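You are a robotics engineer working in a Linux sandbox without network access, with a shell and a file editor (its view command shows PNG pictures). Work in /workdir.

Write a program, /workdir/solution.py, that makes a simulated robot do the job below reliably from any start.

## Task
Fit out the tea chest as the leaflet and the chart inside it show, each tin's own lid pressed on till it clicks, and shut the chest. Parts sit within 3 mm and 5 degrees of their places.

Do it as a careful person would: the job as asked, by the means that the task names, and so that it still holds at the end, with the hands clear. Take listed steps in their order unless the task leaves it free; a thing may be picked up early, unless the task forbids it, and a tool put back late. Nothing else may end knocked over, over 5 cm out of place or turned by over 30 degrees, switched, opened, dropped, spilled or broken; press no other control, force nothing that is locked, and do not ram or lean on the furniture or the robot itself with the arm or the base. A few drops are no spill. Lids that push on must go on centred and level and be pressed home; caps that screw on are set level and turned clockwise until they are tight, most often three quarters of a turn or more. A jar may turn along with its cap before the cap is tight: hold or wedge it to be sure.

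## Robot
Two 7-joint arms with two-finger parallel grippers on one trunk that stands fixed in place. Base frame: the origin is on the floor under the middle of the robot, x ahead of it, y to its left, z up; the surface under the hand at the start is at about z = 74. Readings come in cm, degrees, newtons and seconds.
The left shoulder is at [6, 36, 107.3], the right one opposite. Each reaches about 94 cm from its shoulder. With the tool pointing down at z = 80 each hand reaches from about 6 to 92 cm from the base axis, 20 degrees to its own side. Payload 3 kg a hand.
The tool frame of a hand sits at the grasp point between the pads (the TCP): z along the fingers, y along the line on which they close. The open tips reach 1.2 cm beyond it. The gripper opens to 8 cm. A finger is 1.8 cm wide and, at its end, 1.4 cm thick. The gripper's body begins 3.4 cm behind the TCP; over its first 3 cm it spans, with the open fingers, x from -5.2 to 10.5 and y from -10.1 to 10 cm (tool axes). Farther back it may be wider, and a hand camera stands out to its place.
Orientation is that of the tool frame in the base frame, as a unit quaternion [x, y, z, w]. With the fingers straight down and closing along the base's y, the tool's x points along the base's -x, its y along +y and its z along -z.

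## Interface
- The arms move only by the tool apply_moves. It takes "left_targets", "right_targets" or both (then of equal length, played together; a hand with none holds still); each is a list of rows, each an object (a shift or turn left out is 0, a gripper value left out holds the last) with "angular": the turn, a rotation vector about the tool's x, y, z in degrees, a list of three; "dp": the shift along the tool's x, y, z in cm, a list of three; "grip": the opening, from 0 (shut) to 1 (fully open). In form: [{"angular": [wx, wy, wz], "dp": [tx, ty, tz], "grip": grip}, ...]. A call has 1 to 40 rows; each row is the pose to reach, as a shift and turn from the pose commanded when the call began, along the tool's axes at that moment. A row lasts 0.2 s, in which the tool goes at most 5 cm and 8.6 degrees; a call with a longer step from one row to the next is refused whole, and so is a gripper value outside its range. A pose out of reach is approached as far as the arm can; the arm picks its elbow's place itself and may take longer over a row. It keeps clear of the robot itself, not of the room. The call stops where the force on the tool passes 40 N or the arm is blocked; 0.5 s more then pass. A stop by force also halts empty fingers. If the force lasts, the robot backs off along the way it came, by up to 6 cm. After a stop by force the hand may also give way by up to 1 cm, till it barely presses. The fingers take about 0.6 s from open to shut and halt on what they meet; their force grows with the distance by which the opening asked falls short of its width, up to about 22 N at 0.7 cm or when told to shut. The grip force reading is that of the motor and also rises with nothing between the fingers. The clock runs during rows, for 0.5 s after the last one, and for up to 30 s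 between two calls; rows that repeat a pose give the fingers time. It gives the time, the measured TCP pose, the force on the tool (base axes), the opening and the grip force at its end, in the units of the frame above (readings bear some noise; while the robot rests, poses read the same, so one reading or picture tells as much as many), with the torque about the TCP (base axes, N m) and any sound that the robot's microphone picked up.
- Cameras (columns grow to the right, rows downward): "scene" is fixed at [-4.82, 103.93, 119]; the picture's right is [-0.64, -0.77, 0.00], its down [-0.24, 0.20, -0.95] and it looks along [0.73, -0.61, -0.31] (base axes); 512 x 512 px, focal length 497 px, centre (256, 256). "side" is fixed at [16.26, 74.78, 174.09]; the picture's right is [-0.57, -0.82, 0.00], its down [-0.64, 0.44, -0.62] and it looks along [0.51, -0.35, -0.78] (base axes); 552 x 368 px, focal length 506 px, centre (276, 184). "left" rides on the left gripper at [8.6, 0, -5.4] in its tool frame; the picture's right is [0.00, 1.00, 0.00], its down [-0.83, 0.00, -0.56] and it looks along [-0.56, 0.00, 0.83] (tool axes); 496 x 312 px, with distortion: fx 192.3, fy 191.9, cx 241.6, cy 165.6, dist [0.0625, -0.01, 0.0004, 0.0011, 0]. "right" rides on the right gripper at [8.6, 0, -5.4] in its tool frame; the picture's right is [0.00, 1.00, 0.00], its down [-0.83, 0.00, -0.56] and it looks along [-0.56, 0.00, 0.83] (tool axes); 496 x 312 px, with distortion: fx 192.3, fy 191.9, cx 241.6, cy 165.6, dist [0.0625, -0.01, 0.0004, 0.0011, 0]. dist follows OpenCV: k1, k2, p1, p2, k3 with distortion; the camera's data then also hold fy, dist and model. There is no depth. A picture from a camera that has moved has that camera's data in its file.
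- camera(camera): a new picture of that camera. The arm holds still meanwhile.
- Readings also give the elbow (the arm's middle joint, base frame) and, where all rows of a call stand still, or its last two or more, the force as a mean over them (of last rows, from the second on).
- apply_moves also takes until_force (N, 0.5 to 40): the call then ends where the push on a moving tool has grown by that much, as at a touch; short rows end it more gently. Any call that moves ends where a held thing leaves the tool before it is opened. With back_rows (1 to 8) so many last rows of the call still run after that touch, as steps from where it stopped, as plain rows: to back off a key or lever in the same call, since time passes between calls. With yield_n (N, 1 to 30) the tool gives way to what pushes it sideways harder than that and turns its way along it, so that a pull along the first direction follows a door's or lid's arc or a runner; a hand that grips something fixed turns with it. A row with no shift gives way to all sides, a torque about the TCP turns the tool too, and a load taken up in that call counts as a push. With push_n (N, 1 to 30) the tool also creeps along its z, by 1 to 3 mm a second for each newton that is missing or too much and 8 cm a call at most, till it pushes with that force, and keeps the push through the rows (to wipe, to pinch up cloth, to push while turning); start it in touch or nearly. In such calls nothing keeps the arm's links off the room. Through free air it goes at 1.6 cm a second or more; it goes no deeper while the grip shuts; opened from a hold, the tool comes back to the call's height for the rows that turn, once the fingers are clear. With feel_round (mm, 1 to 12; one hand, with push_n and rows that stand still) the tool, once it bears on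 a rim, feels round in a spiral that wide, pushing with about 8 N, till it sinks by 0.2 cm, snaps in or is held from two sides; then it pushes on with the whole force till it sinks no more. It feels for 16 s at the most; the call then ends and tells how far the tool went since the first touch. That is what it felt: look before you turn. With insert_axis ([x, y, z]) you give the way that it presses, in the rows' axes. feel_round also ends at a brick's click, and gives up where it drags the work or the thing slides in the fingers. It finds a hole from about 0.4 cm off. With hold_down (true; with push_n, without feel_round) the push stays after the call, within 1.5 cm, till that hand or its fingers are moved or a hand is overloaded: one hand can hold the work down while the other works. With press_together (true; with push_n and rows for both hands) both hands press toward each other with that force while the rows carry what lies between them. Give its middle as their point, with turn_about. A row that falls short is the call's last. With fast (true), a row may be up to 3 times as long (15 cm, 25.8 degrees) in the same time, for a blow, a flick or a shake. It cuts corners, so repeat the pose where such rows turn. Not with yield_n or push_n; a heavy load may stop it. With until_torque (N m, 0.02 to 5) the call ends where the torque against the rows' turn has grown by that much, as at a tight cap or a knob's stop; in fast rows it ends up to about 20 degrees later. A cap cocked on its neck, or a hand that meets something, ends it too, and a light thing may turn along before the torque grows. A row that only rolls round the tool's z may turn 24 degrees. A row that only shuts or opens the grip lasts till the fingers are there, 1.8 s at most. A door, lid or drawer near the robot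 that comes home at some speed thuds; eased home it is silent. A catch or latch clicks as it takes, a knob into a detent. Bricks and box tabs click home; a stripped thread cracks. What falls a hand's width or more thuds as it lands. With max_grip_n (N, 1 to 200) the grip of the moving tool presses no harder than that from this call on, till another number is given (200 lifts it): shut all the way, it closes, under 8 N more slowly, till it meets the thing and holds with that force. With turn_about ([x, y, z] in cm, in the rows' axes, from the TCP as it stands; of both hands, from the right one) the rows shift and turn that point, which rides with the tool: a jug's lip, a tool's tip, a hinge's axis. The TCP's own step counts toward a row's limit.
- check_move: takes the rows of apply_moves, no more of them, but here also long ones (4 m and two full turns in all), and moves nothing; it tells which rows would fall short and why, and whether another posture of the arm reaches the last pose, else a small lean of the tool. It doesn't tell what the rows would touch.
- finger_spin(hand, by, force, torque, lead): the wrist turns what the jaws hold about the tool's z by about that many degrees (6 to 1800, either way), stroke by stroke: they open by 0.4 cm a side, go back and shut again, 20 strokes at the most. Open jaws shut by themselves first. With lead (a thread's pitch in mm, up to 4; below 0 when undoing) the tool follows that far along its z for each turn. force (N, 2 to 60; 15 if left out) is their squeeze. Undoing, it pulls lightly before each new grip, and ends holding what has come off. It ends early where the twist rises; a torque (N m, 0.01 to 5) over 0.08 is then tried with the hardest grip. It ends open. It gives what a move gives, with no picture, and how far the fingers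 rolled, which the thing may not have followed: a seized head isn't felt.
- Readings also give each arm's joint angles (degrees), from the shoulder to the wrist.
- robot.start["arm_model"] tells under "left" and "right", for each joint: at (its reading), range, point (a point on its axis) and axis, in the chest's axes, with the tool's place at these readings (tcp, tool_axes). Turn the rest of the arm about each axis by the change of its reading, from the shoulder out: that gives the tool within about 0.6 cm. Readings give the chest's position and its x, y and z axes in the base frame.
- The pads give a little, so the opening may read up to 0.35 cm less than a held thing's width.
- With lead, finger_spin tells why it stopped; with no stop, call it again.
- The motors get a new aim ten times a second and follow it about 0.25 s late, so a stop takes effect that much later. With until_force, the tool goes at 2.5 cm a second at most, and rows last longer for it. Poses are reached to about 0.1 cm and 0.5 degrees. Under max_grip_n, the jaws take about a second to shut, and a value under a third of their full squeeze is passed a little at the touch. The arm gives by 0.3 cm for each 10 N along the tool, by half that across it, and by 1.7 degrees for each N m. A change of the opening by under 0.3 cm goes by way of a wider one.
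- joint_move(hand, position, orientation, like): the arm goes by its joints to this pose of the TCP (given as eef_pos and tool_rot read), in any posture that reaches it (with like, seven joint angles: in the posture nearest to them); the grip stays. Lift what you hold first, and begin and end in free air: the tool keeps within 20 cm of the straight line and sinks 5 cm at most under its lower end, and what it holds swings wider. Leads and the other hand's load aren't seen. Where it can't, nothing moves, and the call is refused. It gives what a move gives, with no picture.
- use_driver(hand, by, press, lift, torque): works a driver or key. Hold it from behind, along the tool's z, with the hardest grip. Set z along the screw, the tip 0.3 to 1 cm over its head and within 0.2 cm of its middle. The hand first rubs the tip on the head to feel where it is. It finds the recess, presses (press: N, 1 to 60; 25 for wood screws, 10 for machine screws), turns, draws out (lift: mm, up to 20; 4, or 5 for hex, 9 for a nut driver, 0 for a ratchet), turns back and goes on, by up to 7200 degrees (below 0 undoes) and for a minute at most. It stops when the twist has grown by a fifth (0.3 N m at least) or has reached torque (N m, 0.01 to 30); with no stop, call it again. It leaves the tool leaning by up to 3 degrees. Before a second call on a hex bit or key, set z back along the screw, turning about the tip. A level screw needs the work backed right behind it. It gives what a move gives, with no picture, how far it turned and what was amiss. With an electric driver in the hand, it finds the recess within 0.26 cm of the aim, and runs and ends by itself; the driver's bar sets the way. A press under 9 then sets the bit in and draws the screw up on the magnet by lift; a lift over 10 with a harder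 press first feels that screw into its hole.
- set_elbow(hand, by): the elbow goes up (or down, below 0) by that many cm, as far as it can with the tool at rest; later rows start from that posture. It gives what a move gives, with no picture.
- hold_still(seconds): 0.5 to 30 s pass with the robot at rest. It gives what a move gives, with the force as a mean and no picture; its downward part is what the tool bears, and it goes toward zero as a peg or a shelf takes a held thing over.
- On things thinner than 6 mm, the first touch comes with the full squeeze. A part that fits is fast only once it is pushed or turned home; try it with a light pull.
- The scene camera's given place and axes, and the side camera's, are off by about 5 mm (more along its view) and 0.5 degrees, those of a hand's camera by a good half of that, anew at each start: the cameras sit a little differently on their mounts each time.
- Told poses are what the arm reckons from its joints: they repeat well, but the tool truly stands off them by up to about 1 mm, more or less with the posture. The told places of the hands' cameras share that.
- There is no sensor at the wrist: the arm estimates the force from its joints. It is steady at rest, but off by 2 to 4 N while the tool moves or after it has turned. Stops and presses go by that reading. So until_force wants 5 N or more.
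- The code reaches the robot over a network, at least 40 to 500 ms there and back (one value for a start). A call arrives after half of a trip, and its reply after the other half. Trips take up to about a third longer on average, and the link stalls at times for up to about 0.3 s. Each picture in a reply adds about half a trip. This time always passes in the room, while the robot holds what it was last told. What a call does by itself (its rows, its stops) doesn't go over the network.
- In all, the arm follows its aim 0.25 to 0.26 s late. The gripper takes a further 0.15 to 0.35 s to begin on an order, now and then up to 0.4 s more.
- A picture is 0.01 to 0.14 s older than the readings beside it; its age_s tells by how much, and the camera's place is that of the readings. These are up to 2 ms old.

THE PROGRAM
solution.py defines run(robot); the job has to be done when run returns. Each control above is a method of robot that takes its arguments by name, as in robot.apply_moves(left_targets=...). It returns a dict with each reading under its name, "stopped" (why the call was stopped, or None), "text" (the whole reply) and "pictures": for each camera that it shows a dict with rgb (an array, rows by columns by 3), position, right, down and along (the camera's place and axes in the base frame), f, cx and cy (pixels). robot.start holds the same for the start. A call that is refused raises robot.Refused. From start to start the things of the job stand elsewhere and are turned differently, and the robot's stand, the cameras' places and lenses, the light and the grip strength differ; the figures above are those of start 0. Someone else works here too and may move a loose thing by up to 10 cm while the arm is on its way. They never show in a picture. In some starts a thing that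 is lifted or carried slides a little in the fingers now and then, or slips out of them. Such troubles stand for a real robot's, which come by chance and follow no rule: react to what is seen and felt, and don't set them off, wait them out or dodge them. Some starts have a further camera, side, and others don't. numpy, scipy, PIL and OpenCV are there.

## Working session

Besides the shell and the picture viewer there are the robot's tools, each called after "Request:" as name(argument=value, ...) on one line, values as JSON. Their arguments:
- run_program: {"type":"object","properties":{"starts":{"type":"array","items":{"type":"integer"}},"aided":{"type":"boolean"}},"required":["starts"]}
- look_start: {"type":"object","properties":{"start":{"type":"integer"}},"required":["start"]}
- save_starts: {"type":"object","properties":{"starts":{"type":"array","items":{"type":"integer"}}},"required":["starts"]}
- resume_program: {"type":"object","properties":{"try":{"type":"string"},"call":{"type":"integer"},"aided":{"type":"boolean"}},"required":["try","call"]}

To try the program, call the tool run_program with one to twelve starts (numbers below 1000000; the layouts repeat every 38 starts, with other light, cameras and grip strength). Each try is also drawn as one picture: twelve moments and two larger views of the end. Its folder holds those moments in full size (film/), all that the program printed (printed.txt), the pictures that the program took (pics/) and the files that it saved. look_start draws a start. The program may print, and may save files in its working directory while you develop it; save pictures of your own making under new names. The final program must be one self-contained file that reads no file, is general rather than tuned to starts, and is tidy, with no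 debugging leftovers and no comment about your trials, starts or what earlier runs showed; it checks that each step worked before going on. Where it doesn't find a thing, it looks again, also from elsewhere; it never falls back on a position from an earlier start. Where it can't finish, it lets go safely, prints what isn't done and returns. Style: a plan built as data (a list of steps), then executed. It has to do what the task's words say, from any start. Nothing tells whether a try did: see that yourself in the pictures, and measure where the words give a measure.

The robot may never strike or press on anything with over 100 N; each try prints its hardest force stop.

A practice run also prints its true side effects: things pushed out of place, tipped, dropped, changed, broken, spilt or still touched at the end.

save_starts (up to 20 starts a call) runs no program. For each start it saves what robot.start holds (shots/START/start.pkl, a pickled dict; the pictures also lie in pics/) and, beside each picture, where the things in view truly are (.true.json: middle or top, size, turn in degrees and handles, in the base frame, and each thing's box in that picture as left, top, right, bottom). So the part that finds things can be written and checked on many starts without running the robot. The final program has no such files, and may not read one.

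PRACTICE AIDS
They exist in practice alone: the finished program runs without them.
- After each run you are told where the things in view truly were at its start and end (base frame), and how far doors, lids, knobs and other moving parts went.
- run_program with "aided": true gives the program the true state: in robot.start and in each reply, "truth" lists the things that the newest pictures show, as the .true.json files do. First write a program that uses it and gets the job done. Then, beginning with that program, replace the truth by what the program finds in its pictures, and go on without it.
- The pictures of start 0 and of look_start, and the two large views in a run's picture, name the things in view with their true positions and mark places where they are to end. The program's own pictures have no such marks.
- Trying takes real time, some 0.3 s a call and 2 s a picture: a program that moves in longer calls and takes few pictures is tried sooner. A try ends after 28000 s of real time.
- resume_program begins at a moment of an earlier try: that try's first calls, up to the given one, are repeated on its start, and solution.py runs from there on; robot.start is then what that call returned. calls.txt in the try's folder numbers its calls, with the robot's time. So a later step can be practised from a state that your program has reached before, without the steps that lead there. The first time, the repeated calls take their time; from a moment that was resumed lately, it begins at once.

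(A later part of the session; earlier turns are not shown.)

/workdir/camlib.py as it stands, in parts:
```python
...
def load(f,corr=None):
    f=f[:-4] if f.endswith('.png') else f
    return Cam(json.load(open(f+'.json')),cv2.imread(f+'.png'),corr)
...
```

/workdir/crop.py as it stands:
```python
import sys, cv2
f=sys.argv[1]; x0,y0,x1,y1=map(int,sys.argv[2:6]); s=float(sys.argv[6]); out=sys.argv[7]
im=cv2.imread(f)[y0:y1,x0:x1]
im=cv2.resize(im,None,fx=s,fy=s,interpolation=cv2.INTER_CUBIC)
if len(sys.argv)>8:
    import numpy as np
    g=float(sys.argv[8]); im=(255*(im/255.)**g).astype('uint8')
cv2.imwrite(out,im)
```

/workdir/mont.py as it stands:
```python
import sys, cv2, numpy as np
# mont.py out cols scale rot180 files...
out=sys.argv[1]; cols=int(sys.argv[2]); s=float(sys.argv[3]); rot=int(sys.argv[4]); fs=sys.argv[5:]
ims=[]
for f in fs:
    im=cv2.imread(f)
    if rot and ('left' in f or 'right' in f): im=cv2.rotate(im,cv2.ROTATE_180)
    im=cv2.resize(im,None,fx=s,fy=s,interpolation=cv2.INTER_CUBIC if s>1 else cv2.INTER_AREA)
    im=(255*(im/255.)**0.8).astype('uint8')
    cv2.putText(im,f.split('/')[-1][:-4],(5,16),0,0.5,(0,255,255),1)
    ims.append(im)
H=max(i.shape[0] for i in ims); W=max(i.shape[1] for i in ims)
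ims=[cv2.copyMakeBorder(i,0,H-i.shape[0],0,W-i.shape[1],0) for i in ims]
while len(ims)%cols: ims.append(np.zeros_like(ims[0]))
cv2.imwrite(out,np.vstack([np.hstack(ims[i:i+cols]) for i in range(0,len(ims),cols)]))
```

View /workdir/tmp/a.png

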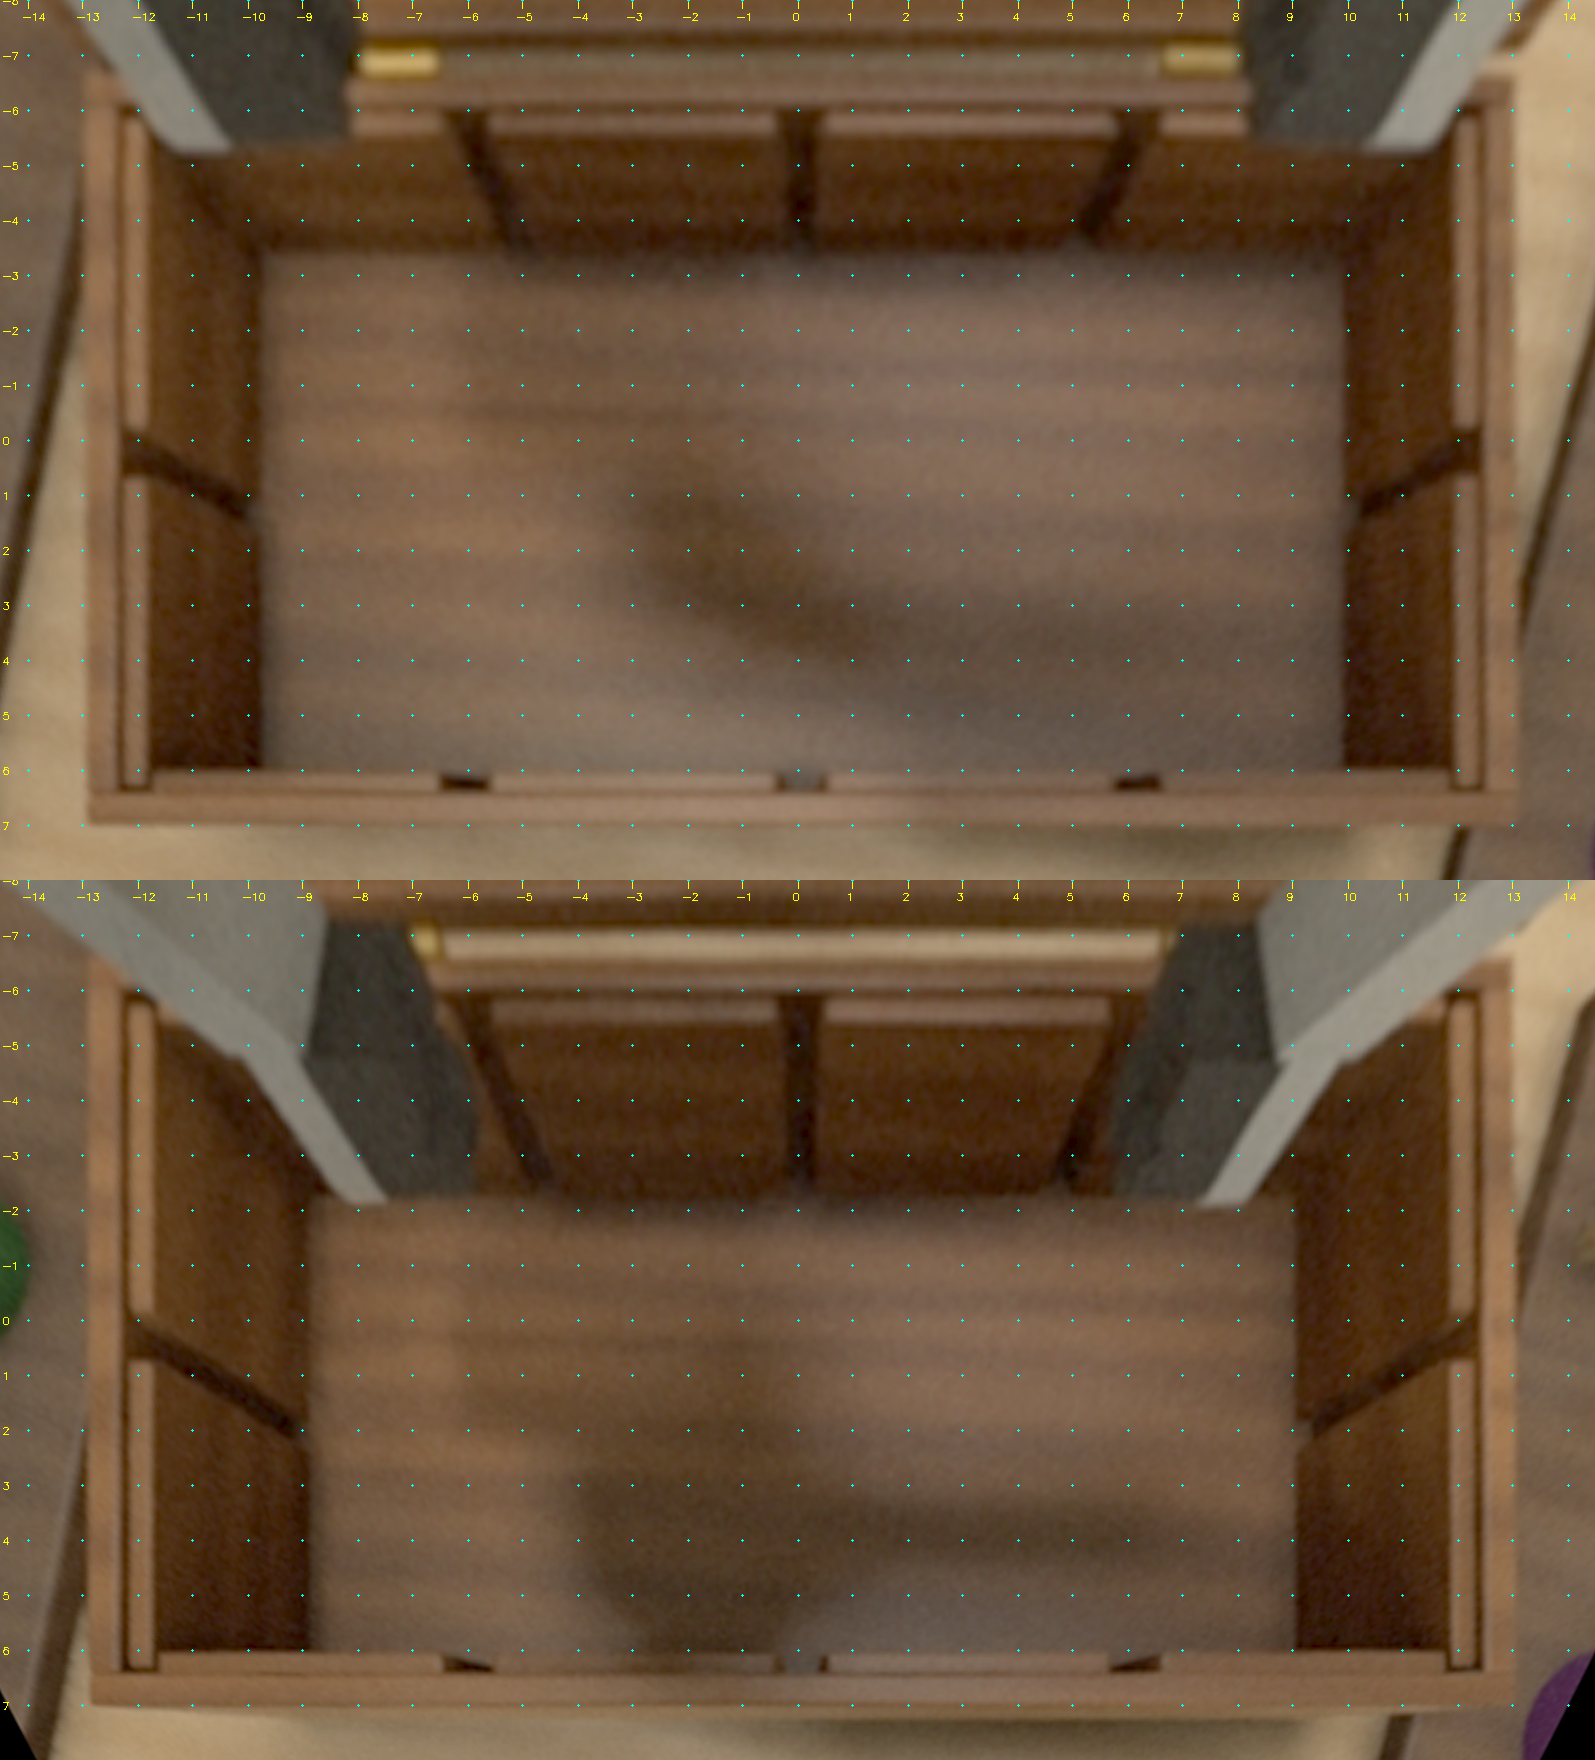

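View /workdir/tmp/b.png

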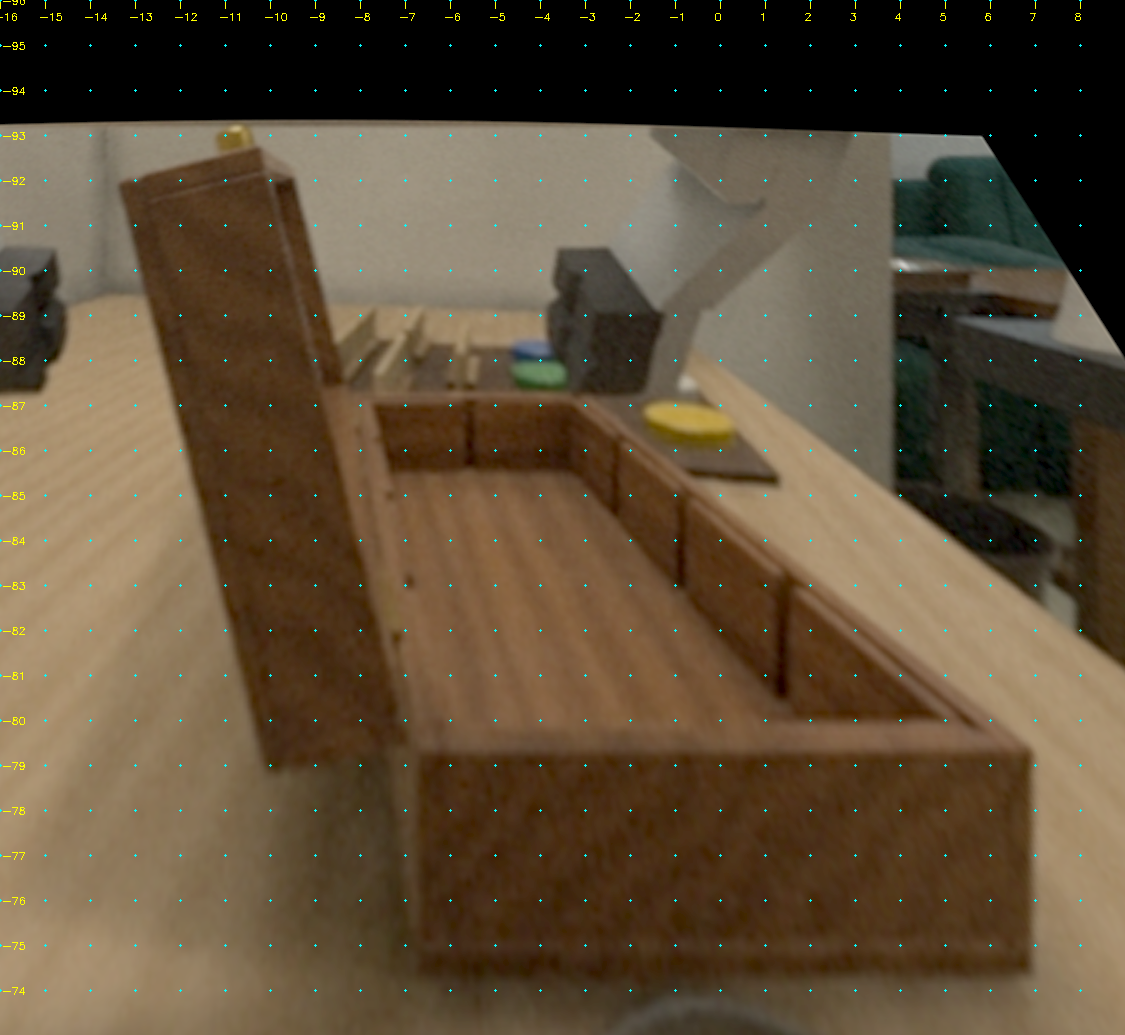

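```bash
cd /workdir; sed -e "s/^fs=.*/fs=[f for r in ('003','004','005') for f in sorted(glob.glob('runs\/'+r+'_start0\/pics\/*_right.png')) if not ('004_start0' in f and int(f.split('\/')[-1][:3])<40)]/" ba.py > ba_r.py; python3 ba_r.py; python3 crop.py runs/003_start0/pics/026_right.png 80 120 410 250 5.5 tmp/a.png 0.7;  python3 crop.py runs/004_start0/pics/043_right.png 100 100 300 270 6 tmp/b.png 0.7; python3 crop.py runs/004_start0/pics/031_right.png 190 110 270 180 10 tmp/c.png 0.7;python3 crop.py runs/004_start0/pics/031_right.png 290 210 400 312 7 tmp/d.png 0.5; python3 mont.py tmp/e.png 2 1 0 tmp/c.png tmp/d.png
```

```text
1629
[ 0.269 -0.34  -0.046 -0.189 -0.092  0.206] 0.5108566193310518 0.25627307285769524 [0.036  0.07   0.0588 0.0316 0.044  0.0304]
[ 0.262 -0.337 -0.085 -0.115 -0.056  0.205  0.136 -0.367  0.001] 0.5108566193310518 0.25797673142666555 [0.0404 0.0728 0.0688 0.1    0.0564 0.0352 0.2276 0.344  0.002 ]/workdir/ba_r.py:14: RuntimeWarning: invalid value encountered in divide
  s1=np.einsum('ij,ij->i',np.cross(t,r2),n)/nn**2; s2=np.einsum('ij,ij->i',np.cross(t,r1),n)/nn**2
/workdir/ba_r.py:15: RuntimeWarning: invalid value encountered in divide
  return (n@t)/nn,s1,s2,nn
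```

View /workdir/tmp/a.png

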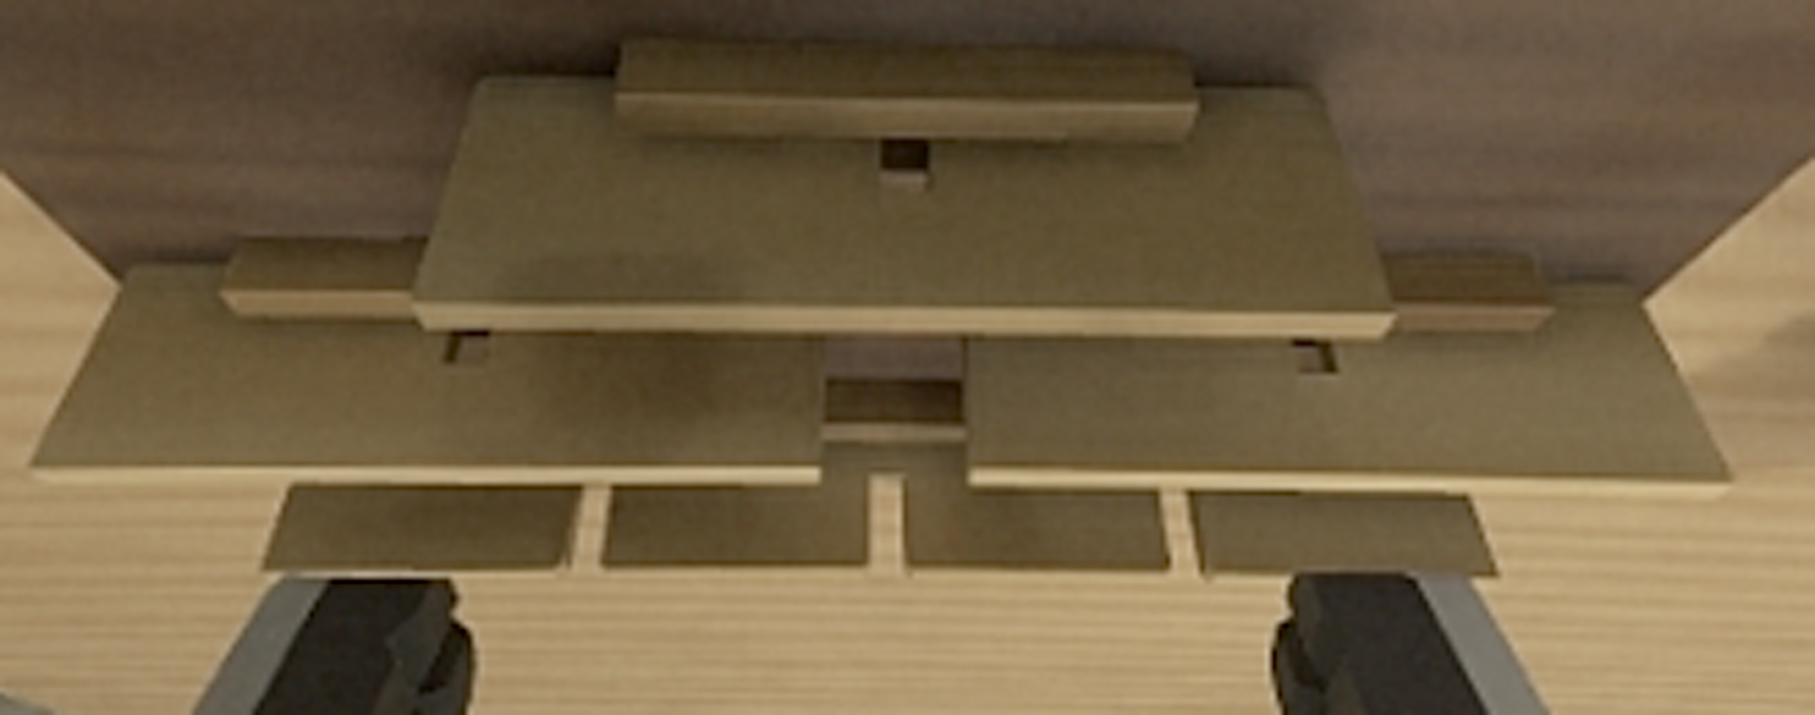

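View /workdir/tmp/b.png

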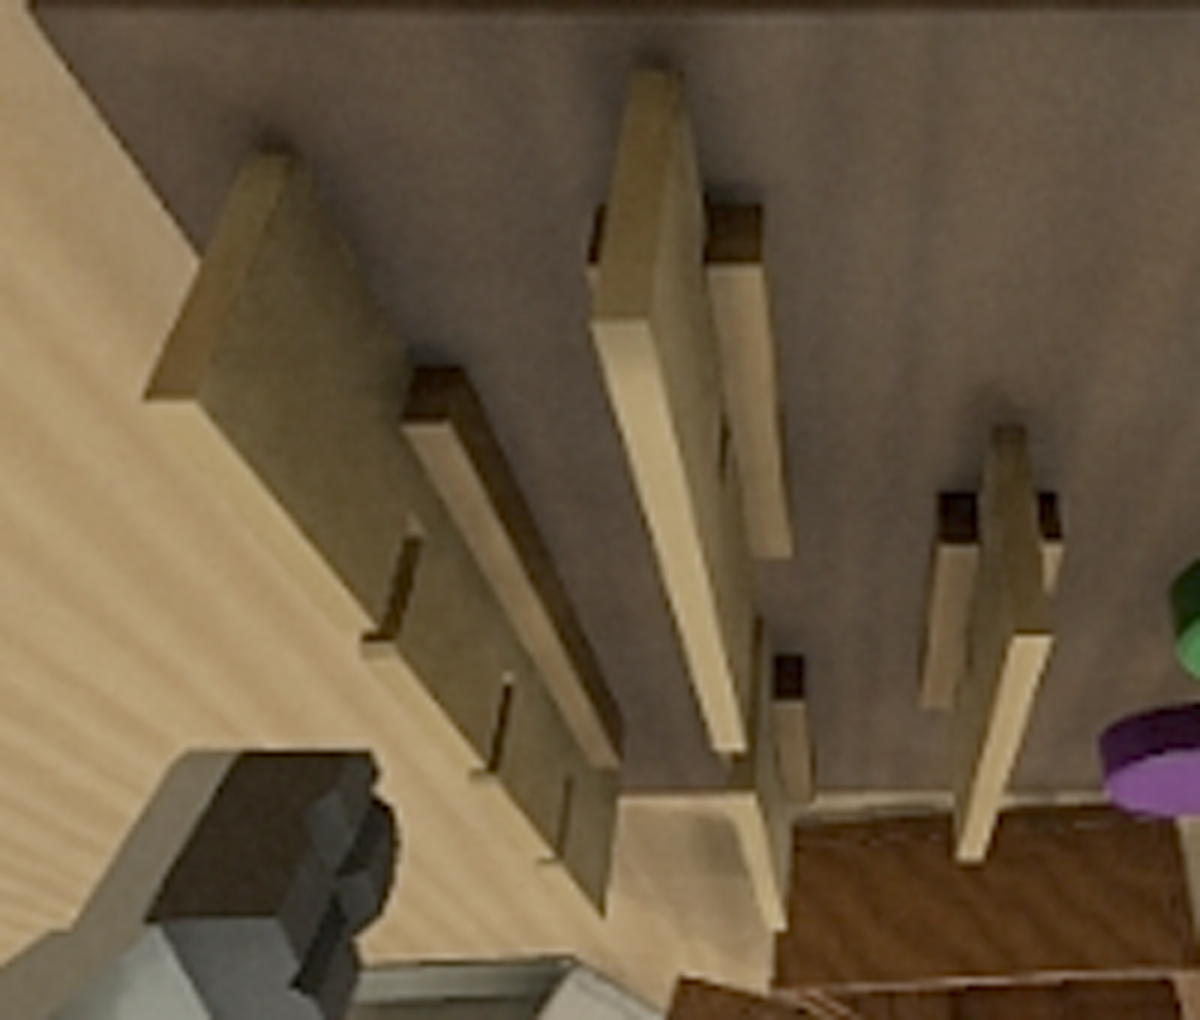

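View /workdir/tmp/e.png

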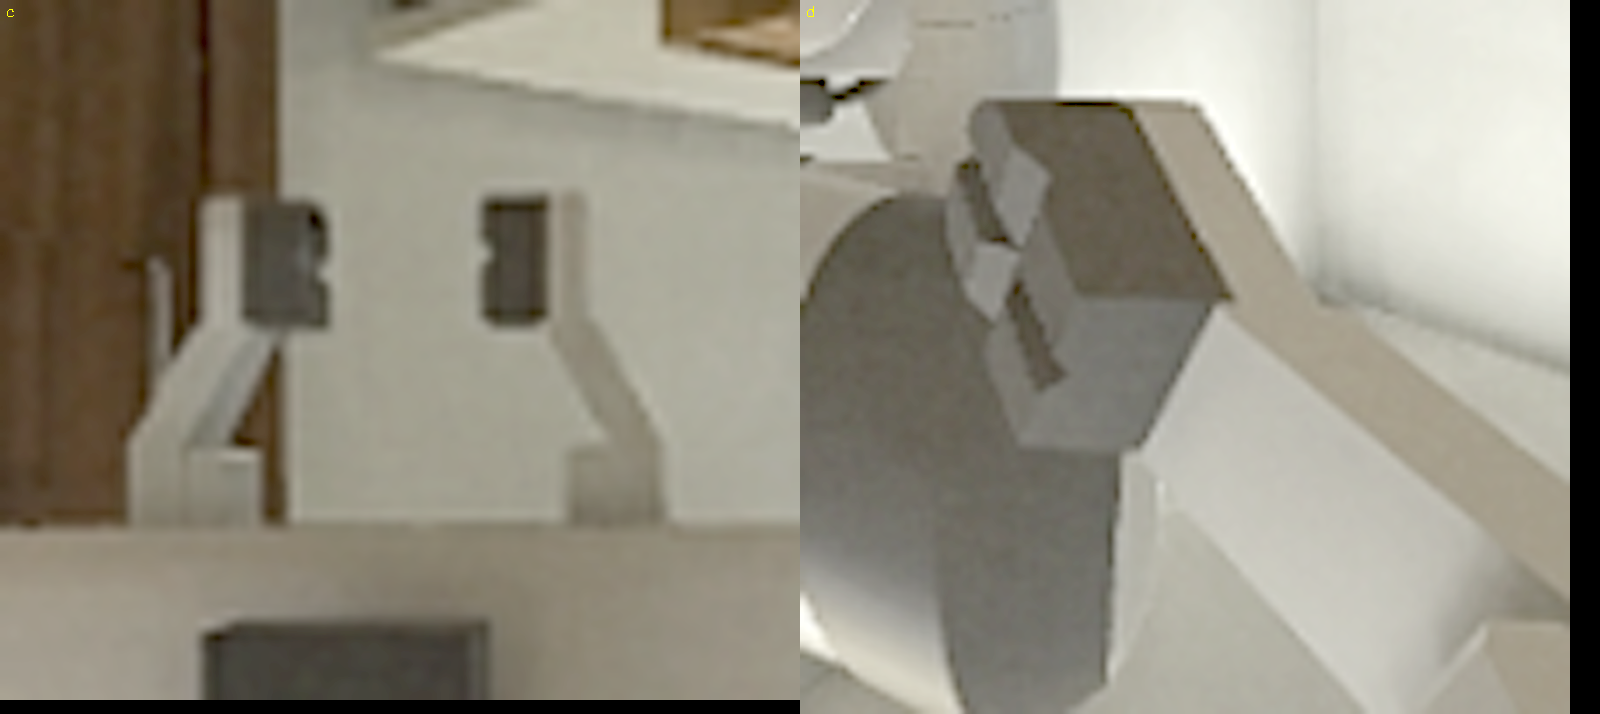

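```bash
cd /workdir; cat > reach.py <<'EOF'
import pickle, json, glob, numpy as np
S={'left':np.array([6,36,107.3]),'right':np.array([6,-36,107.3])}
def wd(h,p,z):
    r=p-20.7*z-S[h]; a=r@z; return np.hypot(a,np.sqrt(r@r-a*a)-8.8)
def things(s):
    return json.load(open(f'shots/{s}/pics/000_scene.true.json'))['things']
def need(h,t,off,phi,lim=71.2,zg=78.2):
    a=np.radians(t['yaw']); u=np.array([np.cos(a),np.sin(a),0]); 
    if u[1]<0: u=-u
    n=np.array([u[1],-u[0],0]); sg=1 if h=='right' else -1
    for psi in range(0,45):
        ps,ph=np.radians(psi),np.radians(phi)
        d=-np.array([0,0,1.])*np.cos(ps)+n*np.sin(ps)
        p=np.array(t['centre'][:2]+[74.9+0.5])-sg*u*off-d*(zg-75.4)
        z=d*np.cos(ph)+sg*u*np.sin(ph)
        if wd(h,p,z)<lim: return psi
    return 99
if __name__=='__main__':
  for s in range(38):
    T=things(s); D=[t for t in T if 'divider' in t['name']]
    print(s,D[0]['yaw'],'long R',[need('right',D[0],o,p) for o,p in ((10.5,0),(10.5,15),(10.5,30),(7,15),(3,15))],
      '| farL L',[need('left',D[1],o,p) for o,p in ((2,0),(2,15),(2,25),(4.5,25))],'R',[need('right',D[1],o,p) for o,p in ((4.5,15),(4.5,30))],
      '| farR R',[need('right',D[2],o,p) for o,p in ((2,0),(2,15),(4.5,15))],'| front L',[need('left',D[3],o,p) for o,p in ((2,0),(2,10),(2,20),(4,10))])
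EOF
python3 reach.py
```

```text
0 -92.0 long R [13, 10, 9, 13, 18] | farL L [9, 5, 4, 2] R [10, 6] | farR R [1, 0, 0] | front L [4, 0, 0, 0]
1 -97.0 long R [8, 3, 1, 7, 12] | farL L [12, 9, 9, 7] R [6, 0] | farR R [0, 0, 0] | front L [6, 2, 0, 1]
2 -90.0 long R [14, 11, 11, 14, 18] | farL L [9, 5, 2, 0] R [9, 5] | farR R [1, 0, 0] | front L [6, 1, 0, 0]
3 -83.0 long R [18, 17, 18, 18, 21] | farL L [4, 0, 0, 0] R [9, 7] | farR R [3, 2, 1] | front L [3, 0, 0, 0]
4 -88.0 long R [16, 14, 14, 16, 21] | farL L [6, 2, 0, 0] R [11, 8] | farR R [3, 0, 0] | front L [3, 0, 0, 0]
5 -91.0 long R [13, 10, 9, 12, 16] | farL L [13, 8, 6, 4] R [7, 4] | farR R [0, 0, 0] | front L [9, 4, 0, 1]
6 -90.0 long R [14, 11, 11, 14, 18] | farL L [9, 5, 2, 0] R [9, 5] | farR R [1, 0, 0] | front L [6, 1, 0, 0]
7 -88.0 long R [14, 12, 13, 14, 18] | farL L [10, 4, 2, 0] R [8, 5] | farR R [1, 0, 0] | front L [7, 2, 0, 0]
8 -83.0 long R [19, 18, 19, 19, 22] | farL L [4, 0, 0, 0] R [10, 8] | farR R [5, 3, 2] | front L [3, 0, 0, 0]
9 -91.0 long R [15, 12, 11, 15, 19] | farL L [9, 5, 3, 1] R [10, 6] | farR R [2, 0, 0] | front L [5, 1, 0, 0]
10 -86.0 long R [15, 13, 14, 15, 18] | farL L [7, 1, 0, 0] R [7, 5] | farR R [1, 0, 0] | front L [5, 0, 0, 0]
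11 -99.0 long R [9, 4, 1, 8, 14] | farL L [14, 12, 11, 10] R [8, 2] | farR R [0, 0, 0] | front L [7, 4, 2, 2]
12 -93.0 long R [14, 10, 9, 13, 18] | farL L [11, 8, 6, 4] R [10, 6] | farR R [1, 0, 0] | front L [6, 2, 0, 0]
13 -90.0 long R [14, 11, 11, 14, 18] | farL L [9, 5, 2, 0] R [9, 5] | farR R [1, 0, 0] | front L [6, 1, 0, 0]
14 -99.0 long R [8, 4, 0, 8, 13] | farL L [15, 12, 12, 11] R [8, 2] | farR R [0, 0, 0] | front L [7, 4, 2, 3]
15 -97.0 long R [10, 6, 3, 9, 14] | farL L [15, 12, 11, 10] R [8, 3] | farR R [0, 0, 0] | front L [8, 5, 2, 3]
16 -83.0 long R [21, 20, 22, 22, 25] | farL L [7, 0, 0, 0] R [12, 11] | farR R [6, 4, 4] | front L [6, 0, 0, 0]
17 -93.0 long R [13, 10, 8, 13, 18] | farL L [10, 7, 5, 3] R [10, 6] | farR R [1, 0, 0] | front L [5, 1, 0, 0]
18 -91.0 long R [16, 13, 12, 16, 21] | farL L [9, 5, 3, 1] R [11, 8] | farR R [2, 0, 0] | front L [5, 1, 0, 0]
19 -81.0 long R [20, 20, 23, 21, 23] | farL L [7, 0, 0, 0] R [10, 9] | farR R [6, 5, 4] | front L [9, 2, 0, 0]
20 -90.0 long R [14, 11, 11, 14, 18] | farL L [9, 5, 2, 0] R [9, 5] | farR R [1, 0, 0] | front L [6, 1, 0, 0]
21 -94.0 long R [11, 8, 6, 11, 15] | farL L [13, 10, 8, 6] R [8, 3] | farR R [0, 0, 0] | front L [8, 4, 1, 2]
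22 -89.0 long R [15, 13, 12, 15, 19] | farL L [8, 3, 1, 0] R [10, 7] | farR R [2, 0, 0] | front L [5, 0, 0, 0]
23 -91.0 long R [13, 10, 9, 13, 17] | farL L [9, 5, 3, 1] R [9, 5] | farR R [0, 0, 0] | front L [5, 0, 0, 0]
24 -91.0 long R [13, 10, 10, 13, 16] | farL L [13, 8, 6, 4] R [7, 4] | farR R [0, 0, 0] | front L [9, 5, 1, 2]
25 -84.0 long R [16, 15, 17, 16, 18] | farL L [10, 3, 0, 0] R [6, 5] | farR R [2, 1, 0] | front L [10, 4, 0, 0]
26 -90.0 long R [14, 11, 10, 14, 18] | farL L [8, 4, 1, 0] R [8, 5] | farR R [1, 0, 0] | front L [4, 0, 0, 0]
27 -89.0 long R [15, 12, 12, 15, 19] | farL L [6, 1, 0, 0] R [10, 6] | farR R [2, 0, 0] | front L [2, 0, 0, 0]
28 -93.0 long R [10, 7, 6, 10, 14] | farL L [11, 7, 6, 4] R [6, 2] | farR R [0, 0, 0] | front L [7, 3, 0, 0]
29 -93.0 long R [12, 9, 7, 12, 17] | farL L [9, 6, 4, 2] R [9, 4] | farR R [0, 0, 0] | front L [4, 1, 0, 0]
30 -98.0 long R [8, 3, 0, 7, 13] | farL L [13, 11, 10, 9] R [7, 1] | farR R [0, 0, 0] | front L [6, 3, 0, 1]
31 -93.0 long R [11, 7, 6, 10, 14] | farL L [13, 8, 7, 5] R [7, 3] | farR R [0, 0, 0] | front L [8, 4, 0, 1]
32 -88.0 long R [17, 14, 15, 17, 21] | farL L [8, 3, 1, 0] R [11, 8] | farR R [3, 0, 0] | front L [5, 0, 0, 0]
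33 -94.0 long R [14, 10, 8, 14, 19] | farL L [11, 8, 7, 5] R [11, 7] | farR R [1, 0, 0] | front L [5, 2, 0, 0]
34 -95.0 long R [13, 9, 7, 12, 18] | farL L [12, 9, 8, 7] R [10, 5] | farR R [0, 0, 0] | front L [6, 3, 0, 1]
35 -95.0 long R [11, 7, 5, 10, 15] | farL L [13, 9, 8, 6] R [7, 3] | farR R [0, 0, 0] | front L [7, 3, 1, 1]
36 -92.0 long R [11, 8, 7, 11, 15] | farL L [10, 6, 4, 2] R [7, 3] | farR R [0, 0, 0] | front L [5, 1, 0, 0]
37 -90.0 long R [14, 11, 11, 14, 18] | farL L [9, 5, 2, 0] R [9, 5] | farR R [1, 0, 0] | front L [6, 1, 0, 0]
```

```bash
cd /workdir; cat > lib1.py <<'EOF'
import numpy as np, time
from scipy.spatial.transform import Rotation as Rot
Z=np.array([0,0,1.])
def turn(axis,deg): 
    a=np.array(axis,float); return Rot.from_rotvec(a/np.linalg.norm(a)*np.radians(deg)).as_matrix()
def down(yaw=0., pitch=0., roll=0.):
    return turn(Z,yaw)@np.diag([-1.,1,-1])@turn([0,1,0],-pitch)@turn([1,0,0],roll)
def look(c, target, up=(0,0,1)):
    a=np.array(target,float)-c; a/=np.linalg.norm(a)
    d=np.array(up,float); d-=a*(a@d); d/=np.linalg.norm(d)
    C=np.array([[0,1,0],[-.8277,0,-.5612],[-.5612,0,.8277]]).T
    R=np.array([np.cross(d,a),d,a]).T@C.T
    return np.array(c)-R@np.array([8.6,0,-5.4]),R
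class Arm:
    def __init__(s,robot,hand):
        s.r=robot; s.h=hand; s.last=robot.start
    def pose(s):
        return np.array(s.last[s.h+'_eef_pos'],float), Rot.from_quat(s.last[s.h+'_tool_rot']).as_matrix()
    def path(s,ways,grip=None,step=4.,astep=7.,hold=0,**kw):
        p0,R0=s.pose(); rows=[]; pa,Ra=p0,R0
        for p,R in ways:
            p=np.array(p,float); R=Ra if R is None else R
            w=Rot.from_matrix(Ra.T@R).as_rotvec()
            n=int(max(1,np.ceil(np.linalg.norm(p-pa)/step),np.ceil(np.degrees(np.linalg.norm(w))/astep)))
            for i in range(1,n+1):
                q=pa+(p-pa)*i/n; Q=Ra@Rot.from_rotvec(w*i/n).as_matrix()
                rows.append(dict(dp=list(R0.T@(q-p0)),angular=list(np.degrees(Rot.from_matrix(R0.T@Q).as_rotvec()))))
            pa,Ra=p,R
        rows+=[dict(rows[-1]) for _ in range(hold)]
        if grip is not None:
            for r in rows: r['grip']=grip/8
        s.last=s.r.apply_moves(**{s.h+'_targets':rows},**kw)
        s.goal=(pa,Ra)
        return s.last
    def go(s,p,R=None,**kw): return s.path([(p,R)],**kw)
    def by(s,d,**kw): return s.go(s.pose()[0]+d,None,**kw)
    def grip(s,w,**kw):
        s.last=s.r.apply_moves(**{s.h+'_targets':[dict(grip=w/8)]},**kw); return s.last
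    def err(s):
        p,R=s.pose(); return (p-s.goal[0]).round(2), np.degrees(Rot.from_matrix(R@s.goal[1].T).as_rotvec()).round(2)
    def say(s,tag=''):
        r=s.last; h=s.h
        extra=[l for l in r['text'].split('\n') if not l.startswith(('left_','right_','chest ','time_s','left joints','right joints'))]
        print(tag,h,'t',r['time_s'],'p',r[h+'_eef_pos'],'err',*s.err(),'F',r[h+'_wrist_force'],'w',r[h+'_grip_width'],r[h+'_grip_force'],'stop',r['stopped'],extra)
    def pic(s,cam=None):
        r=s.r.camera(camera=cam or s.h); s.truth=r.get('truth'); return r['pictures'][cam or s.h]
    def show(s,*names):
        for t in s.truth or []:
            if any(n in t['name'] for n in names): print('   ',t['name'],t['centre'],t['yaw'],t['tilt'],t['foot_top_z'])
def chest_frame(x,y,yaw):
    a=np.radians(yaw); f=np.array([np.cos(a),np.sin(a),0]); l=np.array([-np.sin(a),np.cos(a),0])
    return lambda X,Y,H: np.array([x,y,0])+f*X+l*Y+Z*H
def plate_grasp(c,yaw,side,off,phi,psi,zg=3.3):
    """side=+1: fingers lean to +y (right arm), camera behind"""
    u=turn(Z,yaw)@[0,1,0]; n=turn(Z,yaw)@[1,0,0]
    T=turn(u,-psi); R=T@down(yaw+90*side,phi)
    p=np.array([c[0],c[1],75.4])+u*off+T@Z*(zg-0.5)
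    return p,R,T,n
EOF
cat lib1.py > solution.py; cat >> solution.py <<'EOF'
def run(robot):
    L=Arm(robot,'left'); R=Arm(robot,'right')
    L.go([55,45,104],down(0)); L.say()
    p,Q,T,n=plate_grasp([87.5,-3.9],-2,1,-10.5,15,14)
    R.path([([72,-20,92],Q),(p+T@Z*4+n*0.3,Q)],grip=2.4); R.say('above')
    for i in range(3): R.go(*R.goal,hold=1); R.say('fine')
    R.go(p+n*0.3,Q,step=1); R.say('down'); R.pic()
    R.go(p,Q); R.grip(0); R.say('shut'); R.pic()
    R.go(p+T@Z*2.5,Q,step=0.5); R.say('lift'); R.pic(); R.pic('side'); R.show('long')
    R.go(p+T@Z*9,Q,step=2); R.say('lift')
    hp=np.array([60,-2,97.]); R.go(hp,down(90,15),step=3); R.say('hand'); R.pic('side'); R.show('divider')
    L.go(*look(np.array([42,12,104.]),[60,8,95])); L.say(); L.pic(); L.show('long')
    g=hp+[0,10.5+1.7,0]
    L.path([([50,22,108],down(-45)),(g+Z*5,down(-90))],grip=2.5); L.say('above')
    for i in range(3): L.go(*L.goal,hold=1); L.say('fine')
    L.go(g,step=1); L.say('down'); L.pic()
    L.grip(0); L.say('shut'); R.grip(2.5); R.say('open'); 
    R.by(np.array([0,-2,5.]),step=2); R.go([50,-20,102],down(45)); R.say()
    L.pic(); L.pic('side'); L.show('long')
    C=chest_frame(73.9,27.45,13)
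    L.path([(C(-4,1.7,97),down(-77)),(C(-1.5,1.7,84.5),down(-77)),(C(0,1.7,84),down(-77))],step=3); L.say('over')
    for i in range(3): L.go(*L.goal,hold=1); L.say('fine')
    R.go(*look(np.array([56,8,90.]),C(0,0,81))); R.say(); R.pic(); L.pic(); L.show('long','chest')
    L.go(C(0,1.7,80.5),step=0.3,until_force=6); L.say('in'); R.pic(); L.pic(); L.show('long','chest')
    L.go(C(0,1.7,78.0),step=0.3,until_force=6); L.say('in'); R.pic(); L.pic(); L.show('long','chest')
    L.grip(2); L.go(C(0,1.7,82),step=1); L.say(); L.go(C(-3,1.7,84),step=1);L.go(C(-3,0,96),down(13)); L.pic(); R.pic()
EOF
```

```text
(no output)
```

Request:
run_program(starts=[0], aided=true)

```text
start 0: the program ran to its end; ended at 71 s after 49 calls; force stops 0; side effects: none; picture: runs/006_start0/film.png
truly, at the start (base frame, cm): tea chest middle [74.0, 27.5, 76.7], turned -77.0 degrees; long divider middle [87.5, -3.9, 76.9], turned -92.0 degrees; short divider middle [82.8, 3.8, 76.9], turned -92.0 degrees; short divider middle [82.3, -11.2, 76.9], turned -92.0 degrees; short divider middle [77.5, -3.6, 76.9], turned -92.0 degrees; green tea tin middle [73.1, 49.5, 78.0], turned -102.0 degrees; red tea tin middle [63.6, 66.4, 78.0], turned -88.0 degrees; yellow tea tin middle [81.9, 58.3, 78.0], turned -74.0 degrees; blue tea tin middle [64.1, 49.2, 78.0], turned -102.0 degrees; white tea tin middle [72.6, 66.6, 78.0], turned -88.0 degrees; purple tea tin middle [63.9, 57.8, 78.0], turned -74.0 degrees; tea infuser middle [81.6, 66.9, 78.2], turned -178.0 degrees; small honey jar middle [72.9, 58.0, 78.1], turned -88.0 degrees; green tin lid middle [70.8, -3.3, 75.6], turned 178.0 degrees; red tin lid middle [61.9, -12.2, 75.6], turned 178.0 degrees; yellow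 tin lid middle [62.6, 6.2, 75.6], turned 178.0 degrees
truly, at the end (base frame, cm): tea chest middle [74.0, 27.5, 76.7], turned -77.0 degrees; long divider middle [74.0, 27.3, 79.2], turned -77.0 degrees; short divider middle [82.2, 3.6, 76.9], turned -93.0 degrees; short divider middle [81.5, -11.3, 76.9], turned -93.0 degrees; short divider middle [76.8, -3.6, 76.9], turned -93.0 degrees; green tea tin middle [73.1, 49.5, 78.0], turned -102.0 degrees; red tea tin middle [63.6, 66.4, 78.0], turned -88.0 degrees; yellow tea tin middle [81.9, 58.3, 78.0], turned -74.0 degrees; blue tea tin middle [64.1, 49.2, 78.0], turned -102.0 degrees; white tea tin middle [72.6, 66.6, 78.0], turned -88.0 degrees; purple tea tin middle [63.9, 57.8, 78.0], turned -74.0 degrees; tea infuser middle [81.6, 66.9, 78.2], turned -178.0 degrees; small honey jar middle [72.9, 58.0, 78.1], turned -88.0 degrees; green tin lid middle [70.1, -3.3, 75.6], turned 177.0 degrees; red tin lid middle [61.0, -12.0, 75.6], turned 177.0 degrees; yellow tin lid middle [62.0, 6.4, 75.6], turned 177.0 degrees
 ['stops so far: 1']
open right t 40.4 p [59.98, -2.02, 96.99] err [-0.02 -0.02 -0.01] [ 0.11 -0.16 -0.02] F [2.4, -2.3, -0.5] w 2.46 0.1 stop None ['stops so far: 1']
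 right t 44.0 p [50.07, -20.11, 101.98] err [ 0.07 -0.11 -0.02] [ 0.13 -0.32  0.03] F [2.7, -1.3, -0.5] w 2.46 0.0 stop None ['stops so far: 1']
    long divider [60.1, 8.4, 94.7] -90.0 5 [91.6, 97.8]
over left t 48.5 p [73.45, 29.06, 83.92] err [-0.07 -0.05 -0.08] [-0.14 -0.18  0.07] F [-0.5, -2.2, -1.5] w 0.53 22.1 stop None ['stops so far: 1']
fine left t 49.7 p [73.49, 29.09, 84.03] err [-0.03 -0.02  0.03] [-0.02  0.16  0.07] F [-0.8, -3.1, -1.9] w 0.53 21.8 stop None ['stops so far: 1']
fine left t 50.9 p [73.56, 29.13, 84.03] err [0.04 0.02 0.03] [-0.11  0.23  0.24] F [-1.1, -3.6, -1.5] w 0.53 22.1 stop None ['stops so far: 1']
fine left t 52.1 p [73.5, 29.1, 84.03] err [-0.02 -0.01  0.03] [ 0.09 -0.07 -0.18] F [0.0, -4.5, -2.4] w 0.53 21.9 stop None ['stops so far: 1']
 right t 55.1 p [62.67, 15.54, 90.69] err [-0.18  0.1  -0.18] [-0.09  0.47  0.18] F [2.2, -1.1, -0.2] w 2.46 0.1 stop None ['stops so far: 1']
    tea chest [74.0, 27.5, 76.7] -77.0 0 [74.0, 79.4]
    long divider [73.9, 27.3, 81.6] -77.0 6 [78.4, 84.8]
in left t 59.0 p [73.54, 29.18, 81.39] err [0.02 0.07 0.89] [ 0.09 -0.07 -0.16] F [-1.0, -0.5, 0.6] w 0.53 21.7 stop stopped in row 11 (left hand): the force on the tool changed by as much as was asked; the commanded pose now lies on the row's line, as far along as the tool got ['stops so far: 1', "stopped in row 11 (left hand): the force on the tool changed by as much as was asked; the commanded pose now lies on the row's line, as far along as the tool got"]
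    tea chest [74.0, 27.5, 76.7] -77.0 0 [74.0, 79.4]
    long divider [74.0, 27.3, 79.2] -77.0 10 [75.0, 83.4]
in left t 61.3 p [73.54, 29.19, 81.39] err [0.02 0.08 3.39] [-0.09  0.07 -0.  ] F [0.5, -0.7, 0.3] w 0.53 22.0 stop stopped in row 3 (left hand): the force on the tool changed by as much as was asked; the commanded pose now lies on the row's line, as far along as the tool got ['stops so far: 1', "stopped in row 3 (left hand): the force on the tool changed by as much as was asked; the commanded pose now lies on the row's line, as far along as the tool got"]
    tea chest [74.0, 27.5, 76.7] -77.0 0 [74.0, 79.4]
    long divider [74.0, 27.3, 79.2] -77.0 10 [75.0, 83.4]
 left t 64.7 p [73.45, 29.12, 81.89] err [-0.07  0.01 -0.11] [-0.09  0.07 -0.  ] F [0.1, -0.8, -0.5] w 2.02 0.0 stop None ['stops so far: 1']
```

```bash
cd /workdir; head -n 32 runs/006_start0/printed.txt | cut -c1-420; P=runs/006_start0/pics; F=($(ls $P/*.png | tail -n +5)); python3 mont.py tmp/a.png 4 0.95 1 ${F[@]}
```

```text
 left t 2.9 p [55.03, 44.88, 104.01] err [ 0.03 -0.12  0.01] [0.11 0.23 0.  ] F [-0.6, 1.5, -1.4] w 8.0 0.1 stop None []
above right t 7.2 p [69.93, -16.99, 94.01] err [-15.86  -2.64  12.01] [ -0.11   3.68 -14.67] F [1.3, -2.1, 0.5] w 2.42 0.1 stop stopped in row 13 (right hand): the arm was blocked (forearm on something outside); the commanded pose is now the measured one ['the right forearm leant on something, up to 28 N', 'stops so far: 1', 'stopped in row 13 (right hand): the arm was blocked (forearm on something outside); the comm
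fine right t 9.4 p [85.73, -14.35, 81.94] err [-0.06 -0.   -0.06] [-0.02  0.17  0.  ] F [2.5, -2.8, -0.5] w 2.42 0.1 stop None ['stops so far: 1']
fine right t 10.6 p [85.85, -14.34, 82.06] err [0.06 0.01 0.06] [-0.08 -0.05 -0.2 ] F [2.3, -1.7, -0.2] w 2.42 0.0 stop None ['stops so far: 1']
fine right t 11.8 p [85.85, -14.34, 82.03] err [0.06 0.01 0.03] [-0.08  0.1   0.48] F [2.7, -1.7, 0.2] w 2.42 0.1 stop None ['stops so far: 1']
down right t 13.6 p [86.66, -14.37, 78.09] err [-0.1   0.01 -0.03] [ 0.    0.03 -0.18] F [2.3, -2.8, 0.1] w 2.42 0.0 stop None ['stops so far: 1']
shut right t 16.5 p [86.56, -14.4, 78.2] err [ 0.1  -0.03  0.08] [ 0.36  0.37 -0.34] F [7.7, -2.4, 1.5] w 0.76 22.6 stop None ['stops so far: 1']
lift right t 18.8 p [85.77, -14.36, 80.36] err [-0.08 -0.01 -0.18] [ 0.16  0.19 -0.14] F [4.5, -3.3, -2.7] w 0.62 22.1 stop None ['stops so far: 1']
    long divider [86.5, -3.8, 79.1] -93.0 10 [77.0, 81.1]
lift right t 21.4 p [84.15, -14.23, 86.86] err [-0.13  0.06  0.01] [-0.55 -0.53  0.34] F [3.1, -2.8, -0.1] w 0.57 22.3 stop None ['stops so far: 1']
hand right t 24.2 p [59.98, -2.03, 96.98] err [-0.02 -0.03 -0.02] [ 0.11 -0.14 -0.18] F [2.9, -2.7, -1.0] w 0.57 21.7 stop None ['stops so far: 1']
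    long divider [60.1, 8.4, 94.7] -90.0 5 [91.7, 97.8]
    short divider [82.2, 3.6, 76.9] -93.0 0 [74.9, 78.9]
    short divider [81.5, -11.3, 76.9] -93.0 0 [74.9, 78.9]
    short divider [76.8, -3.6, 76.9] -93.0 0 [74.9, 78.9]
 left t 27.3 p [51.88, 9.8, 103.66] err [-0.03  0.    0.06] [ 0.16 -0.04 -0.15] F [2.3, 1.4, -1.8] w 8.0 0.0 stop None ['stops so far: 1']
    long divider [60.1, 8.4, 94.7] -90.0 5 [91.7, 97.8]
above left t 31.6 p [59.97, 10.26, 102.0] err [-0.03  0.06  0.  ] [-0.49  0.16 -0.08] F [-0.2, -0.7, -2.6] w 2.46 0.1 stop None ['stops so far: 1']
fine left t 32.8 p [60.0, 10.21, 102.01] err [0.   0.01 0.01] [-0.08 -0.24 -0.  ] F [-1.1, -1.6, -2.1] w 2.46 0.1 stop None ['stops so far: 1']
fine left t 34.0 p [60.01, 10.22, 102.02] err [0.01 0.02 0.02] [ 0.16  0.   -0.  ] F [-1.3, -1.7, -2.1] w 2.46 0.1 stop None ['stops so far: 1']
fine left t 35.2 p [60.01, 10.21, 102.01] err [0.01 0.01 0.01] [ 0.16  0.   -0.  ] F [-1.1, -1.2, -1.9] w 2.46 0.1 stop None ['stops so far: 1']
down left t 37.3 p [60.05, 10.17, 97.03] err [ 0.05 -0.03  0.03] [0.08 0.08 0.  ] F [0.5, -3.8, -2.9] w 2.46 0.1 stop None ['stops so far: 1']
shut left t 39.1 p [60.04, 10.16, 97.04] err [ 0.04 -0.04  0.04] [0. 0. 0.] F [0.7, -3.1, -2.5] w 0.53 22.1 stop None ['stops so far: 1']
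open right t 40.4 p [59.98, -2.02, 96.99] err [-0.02 -0.02 -0.01] [ 0.11 -0.16 -0.02] F [2.4, -2.3, -0.5] w 2.46 0.1 stop None ['stops so far: 1']
 right t 44.0 p [50.07, -20.11, 101.98] err [ 0.07 -0.11 -0.02] [ 0.13 -0.32  0.03] F [2.7, -1.3, -0.5] w 2.46 0.0 stop None ['stops so far: 1']
    long divider [60.1, 8.4, 94.7] -90.0 5 [91.6, 97.8]
over left t 48.5 p [73.45, 29.06, 83.92] err [-0.07 -0.05 -0.08] [-0.14 -0.18  0.07] F [-0.5, -2.2, -1.5] w 0.53 22.1 stop None ['stops so far: 1']
fine left t 49.7 p [73.49, 29.09, 84.03] err [-0.03 -0.02  0.03] [-0.02  0.16  0.07] F [-0.8, -3.1, -1.9] w 0.53 21.8 stop None ['stops so far: 1']
fine left t 50.9 p [73.56, 29.13, 84.03] err [0.04 0.02 0.03] [-0.11  0.23  0.24] F [-1.1, -3.6, -1.5] w 0.53 22.1 stop None ['stops so far: 1']
fine left t 52.1 p [73.5, 29.1, 84.03] err [-0.02 -0.01  0.03] [ 0.09 -0.07 -0.18] F [0.0, -4.5, -2.4] w 0.53 21.9 stop None ['stops so far: 1']
 right t 55.1 p [62.67, 15.54, 90.69] err [-0.18  0.1  -0.18] [-0.09  0.47  0.18] F [2.2, -1.1, -0.2] w 2.46 0.1 stop None ['stops so far: 1']
    tea chest [74.0, 27.5, 76.7] -77.0 0 [74.0, 79.4]
```

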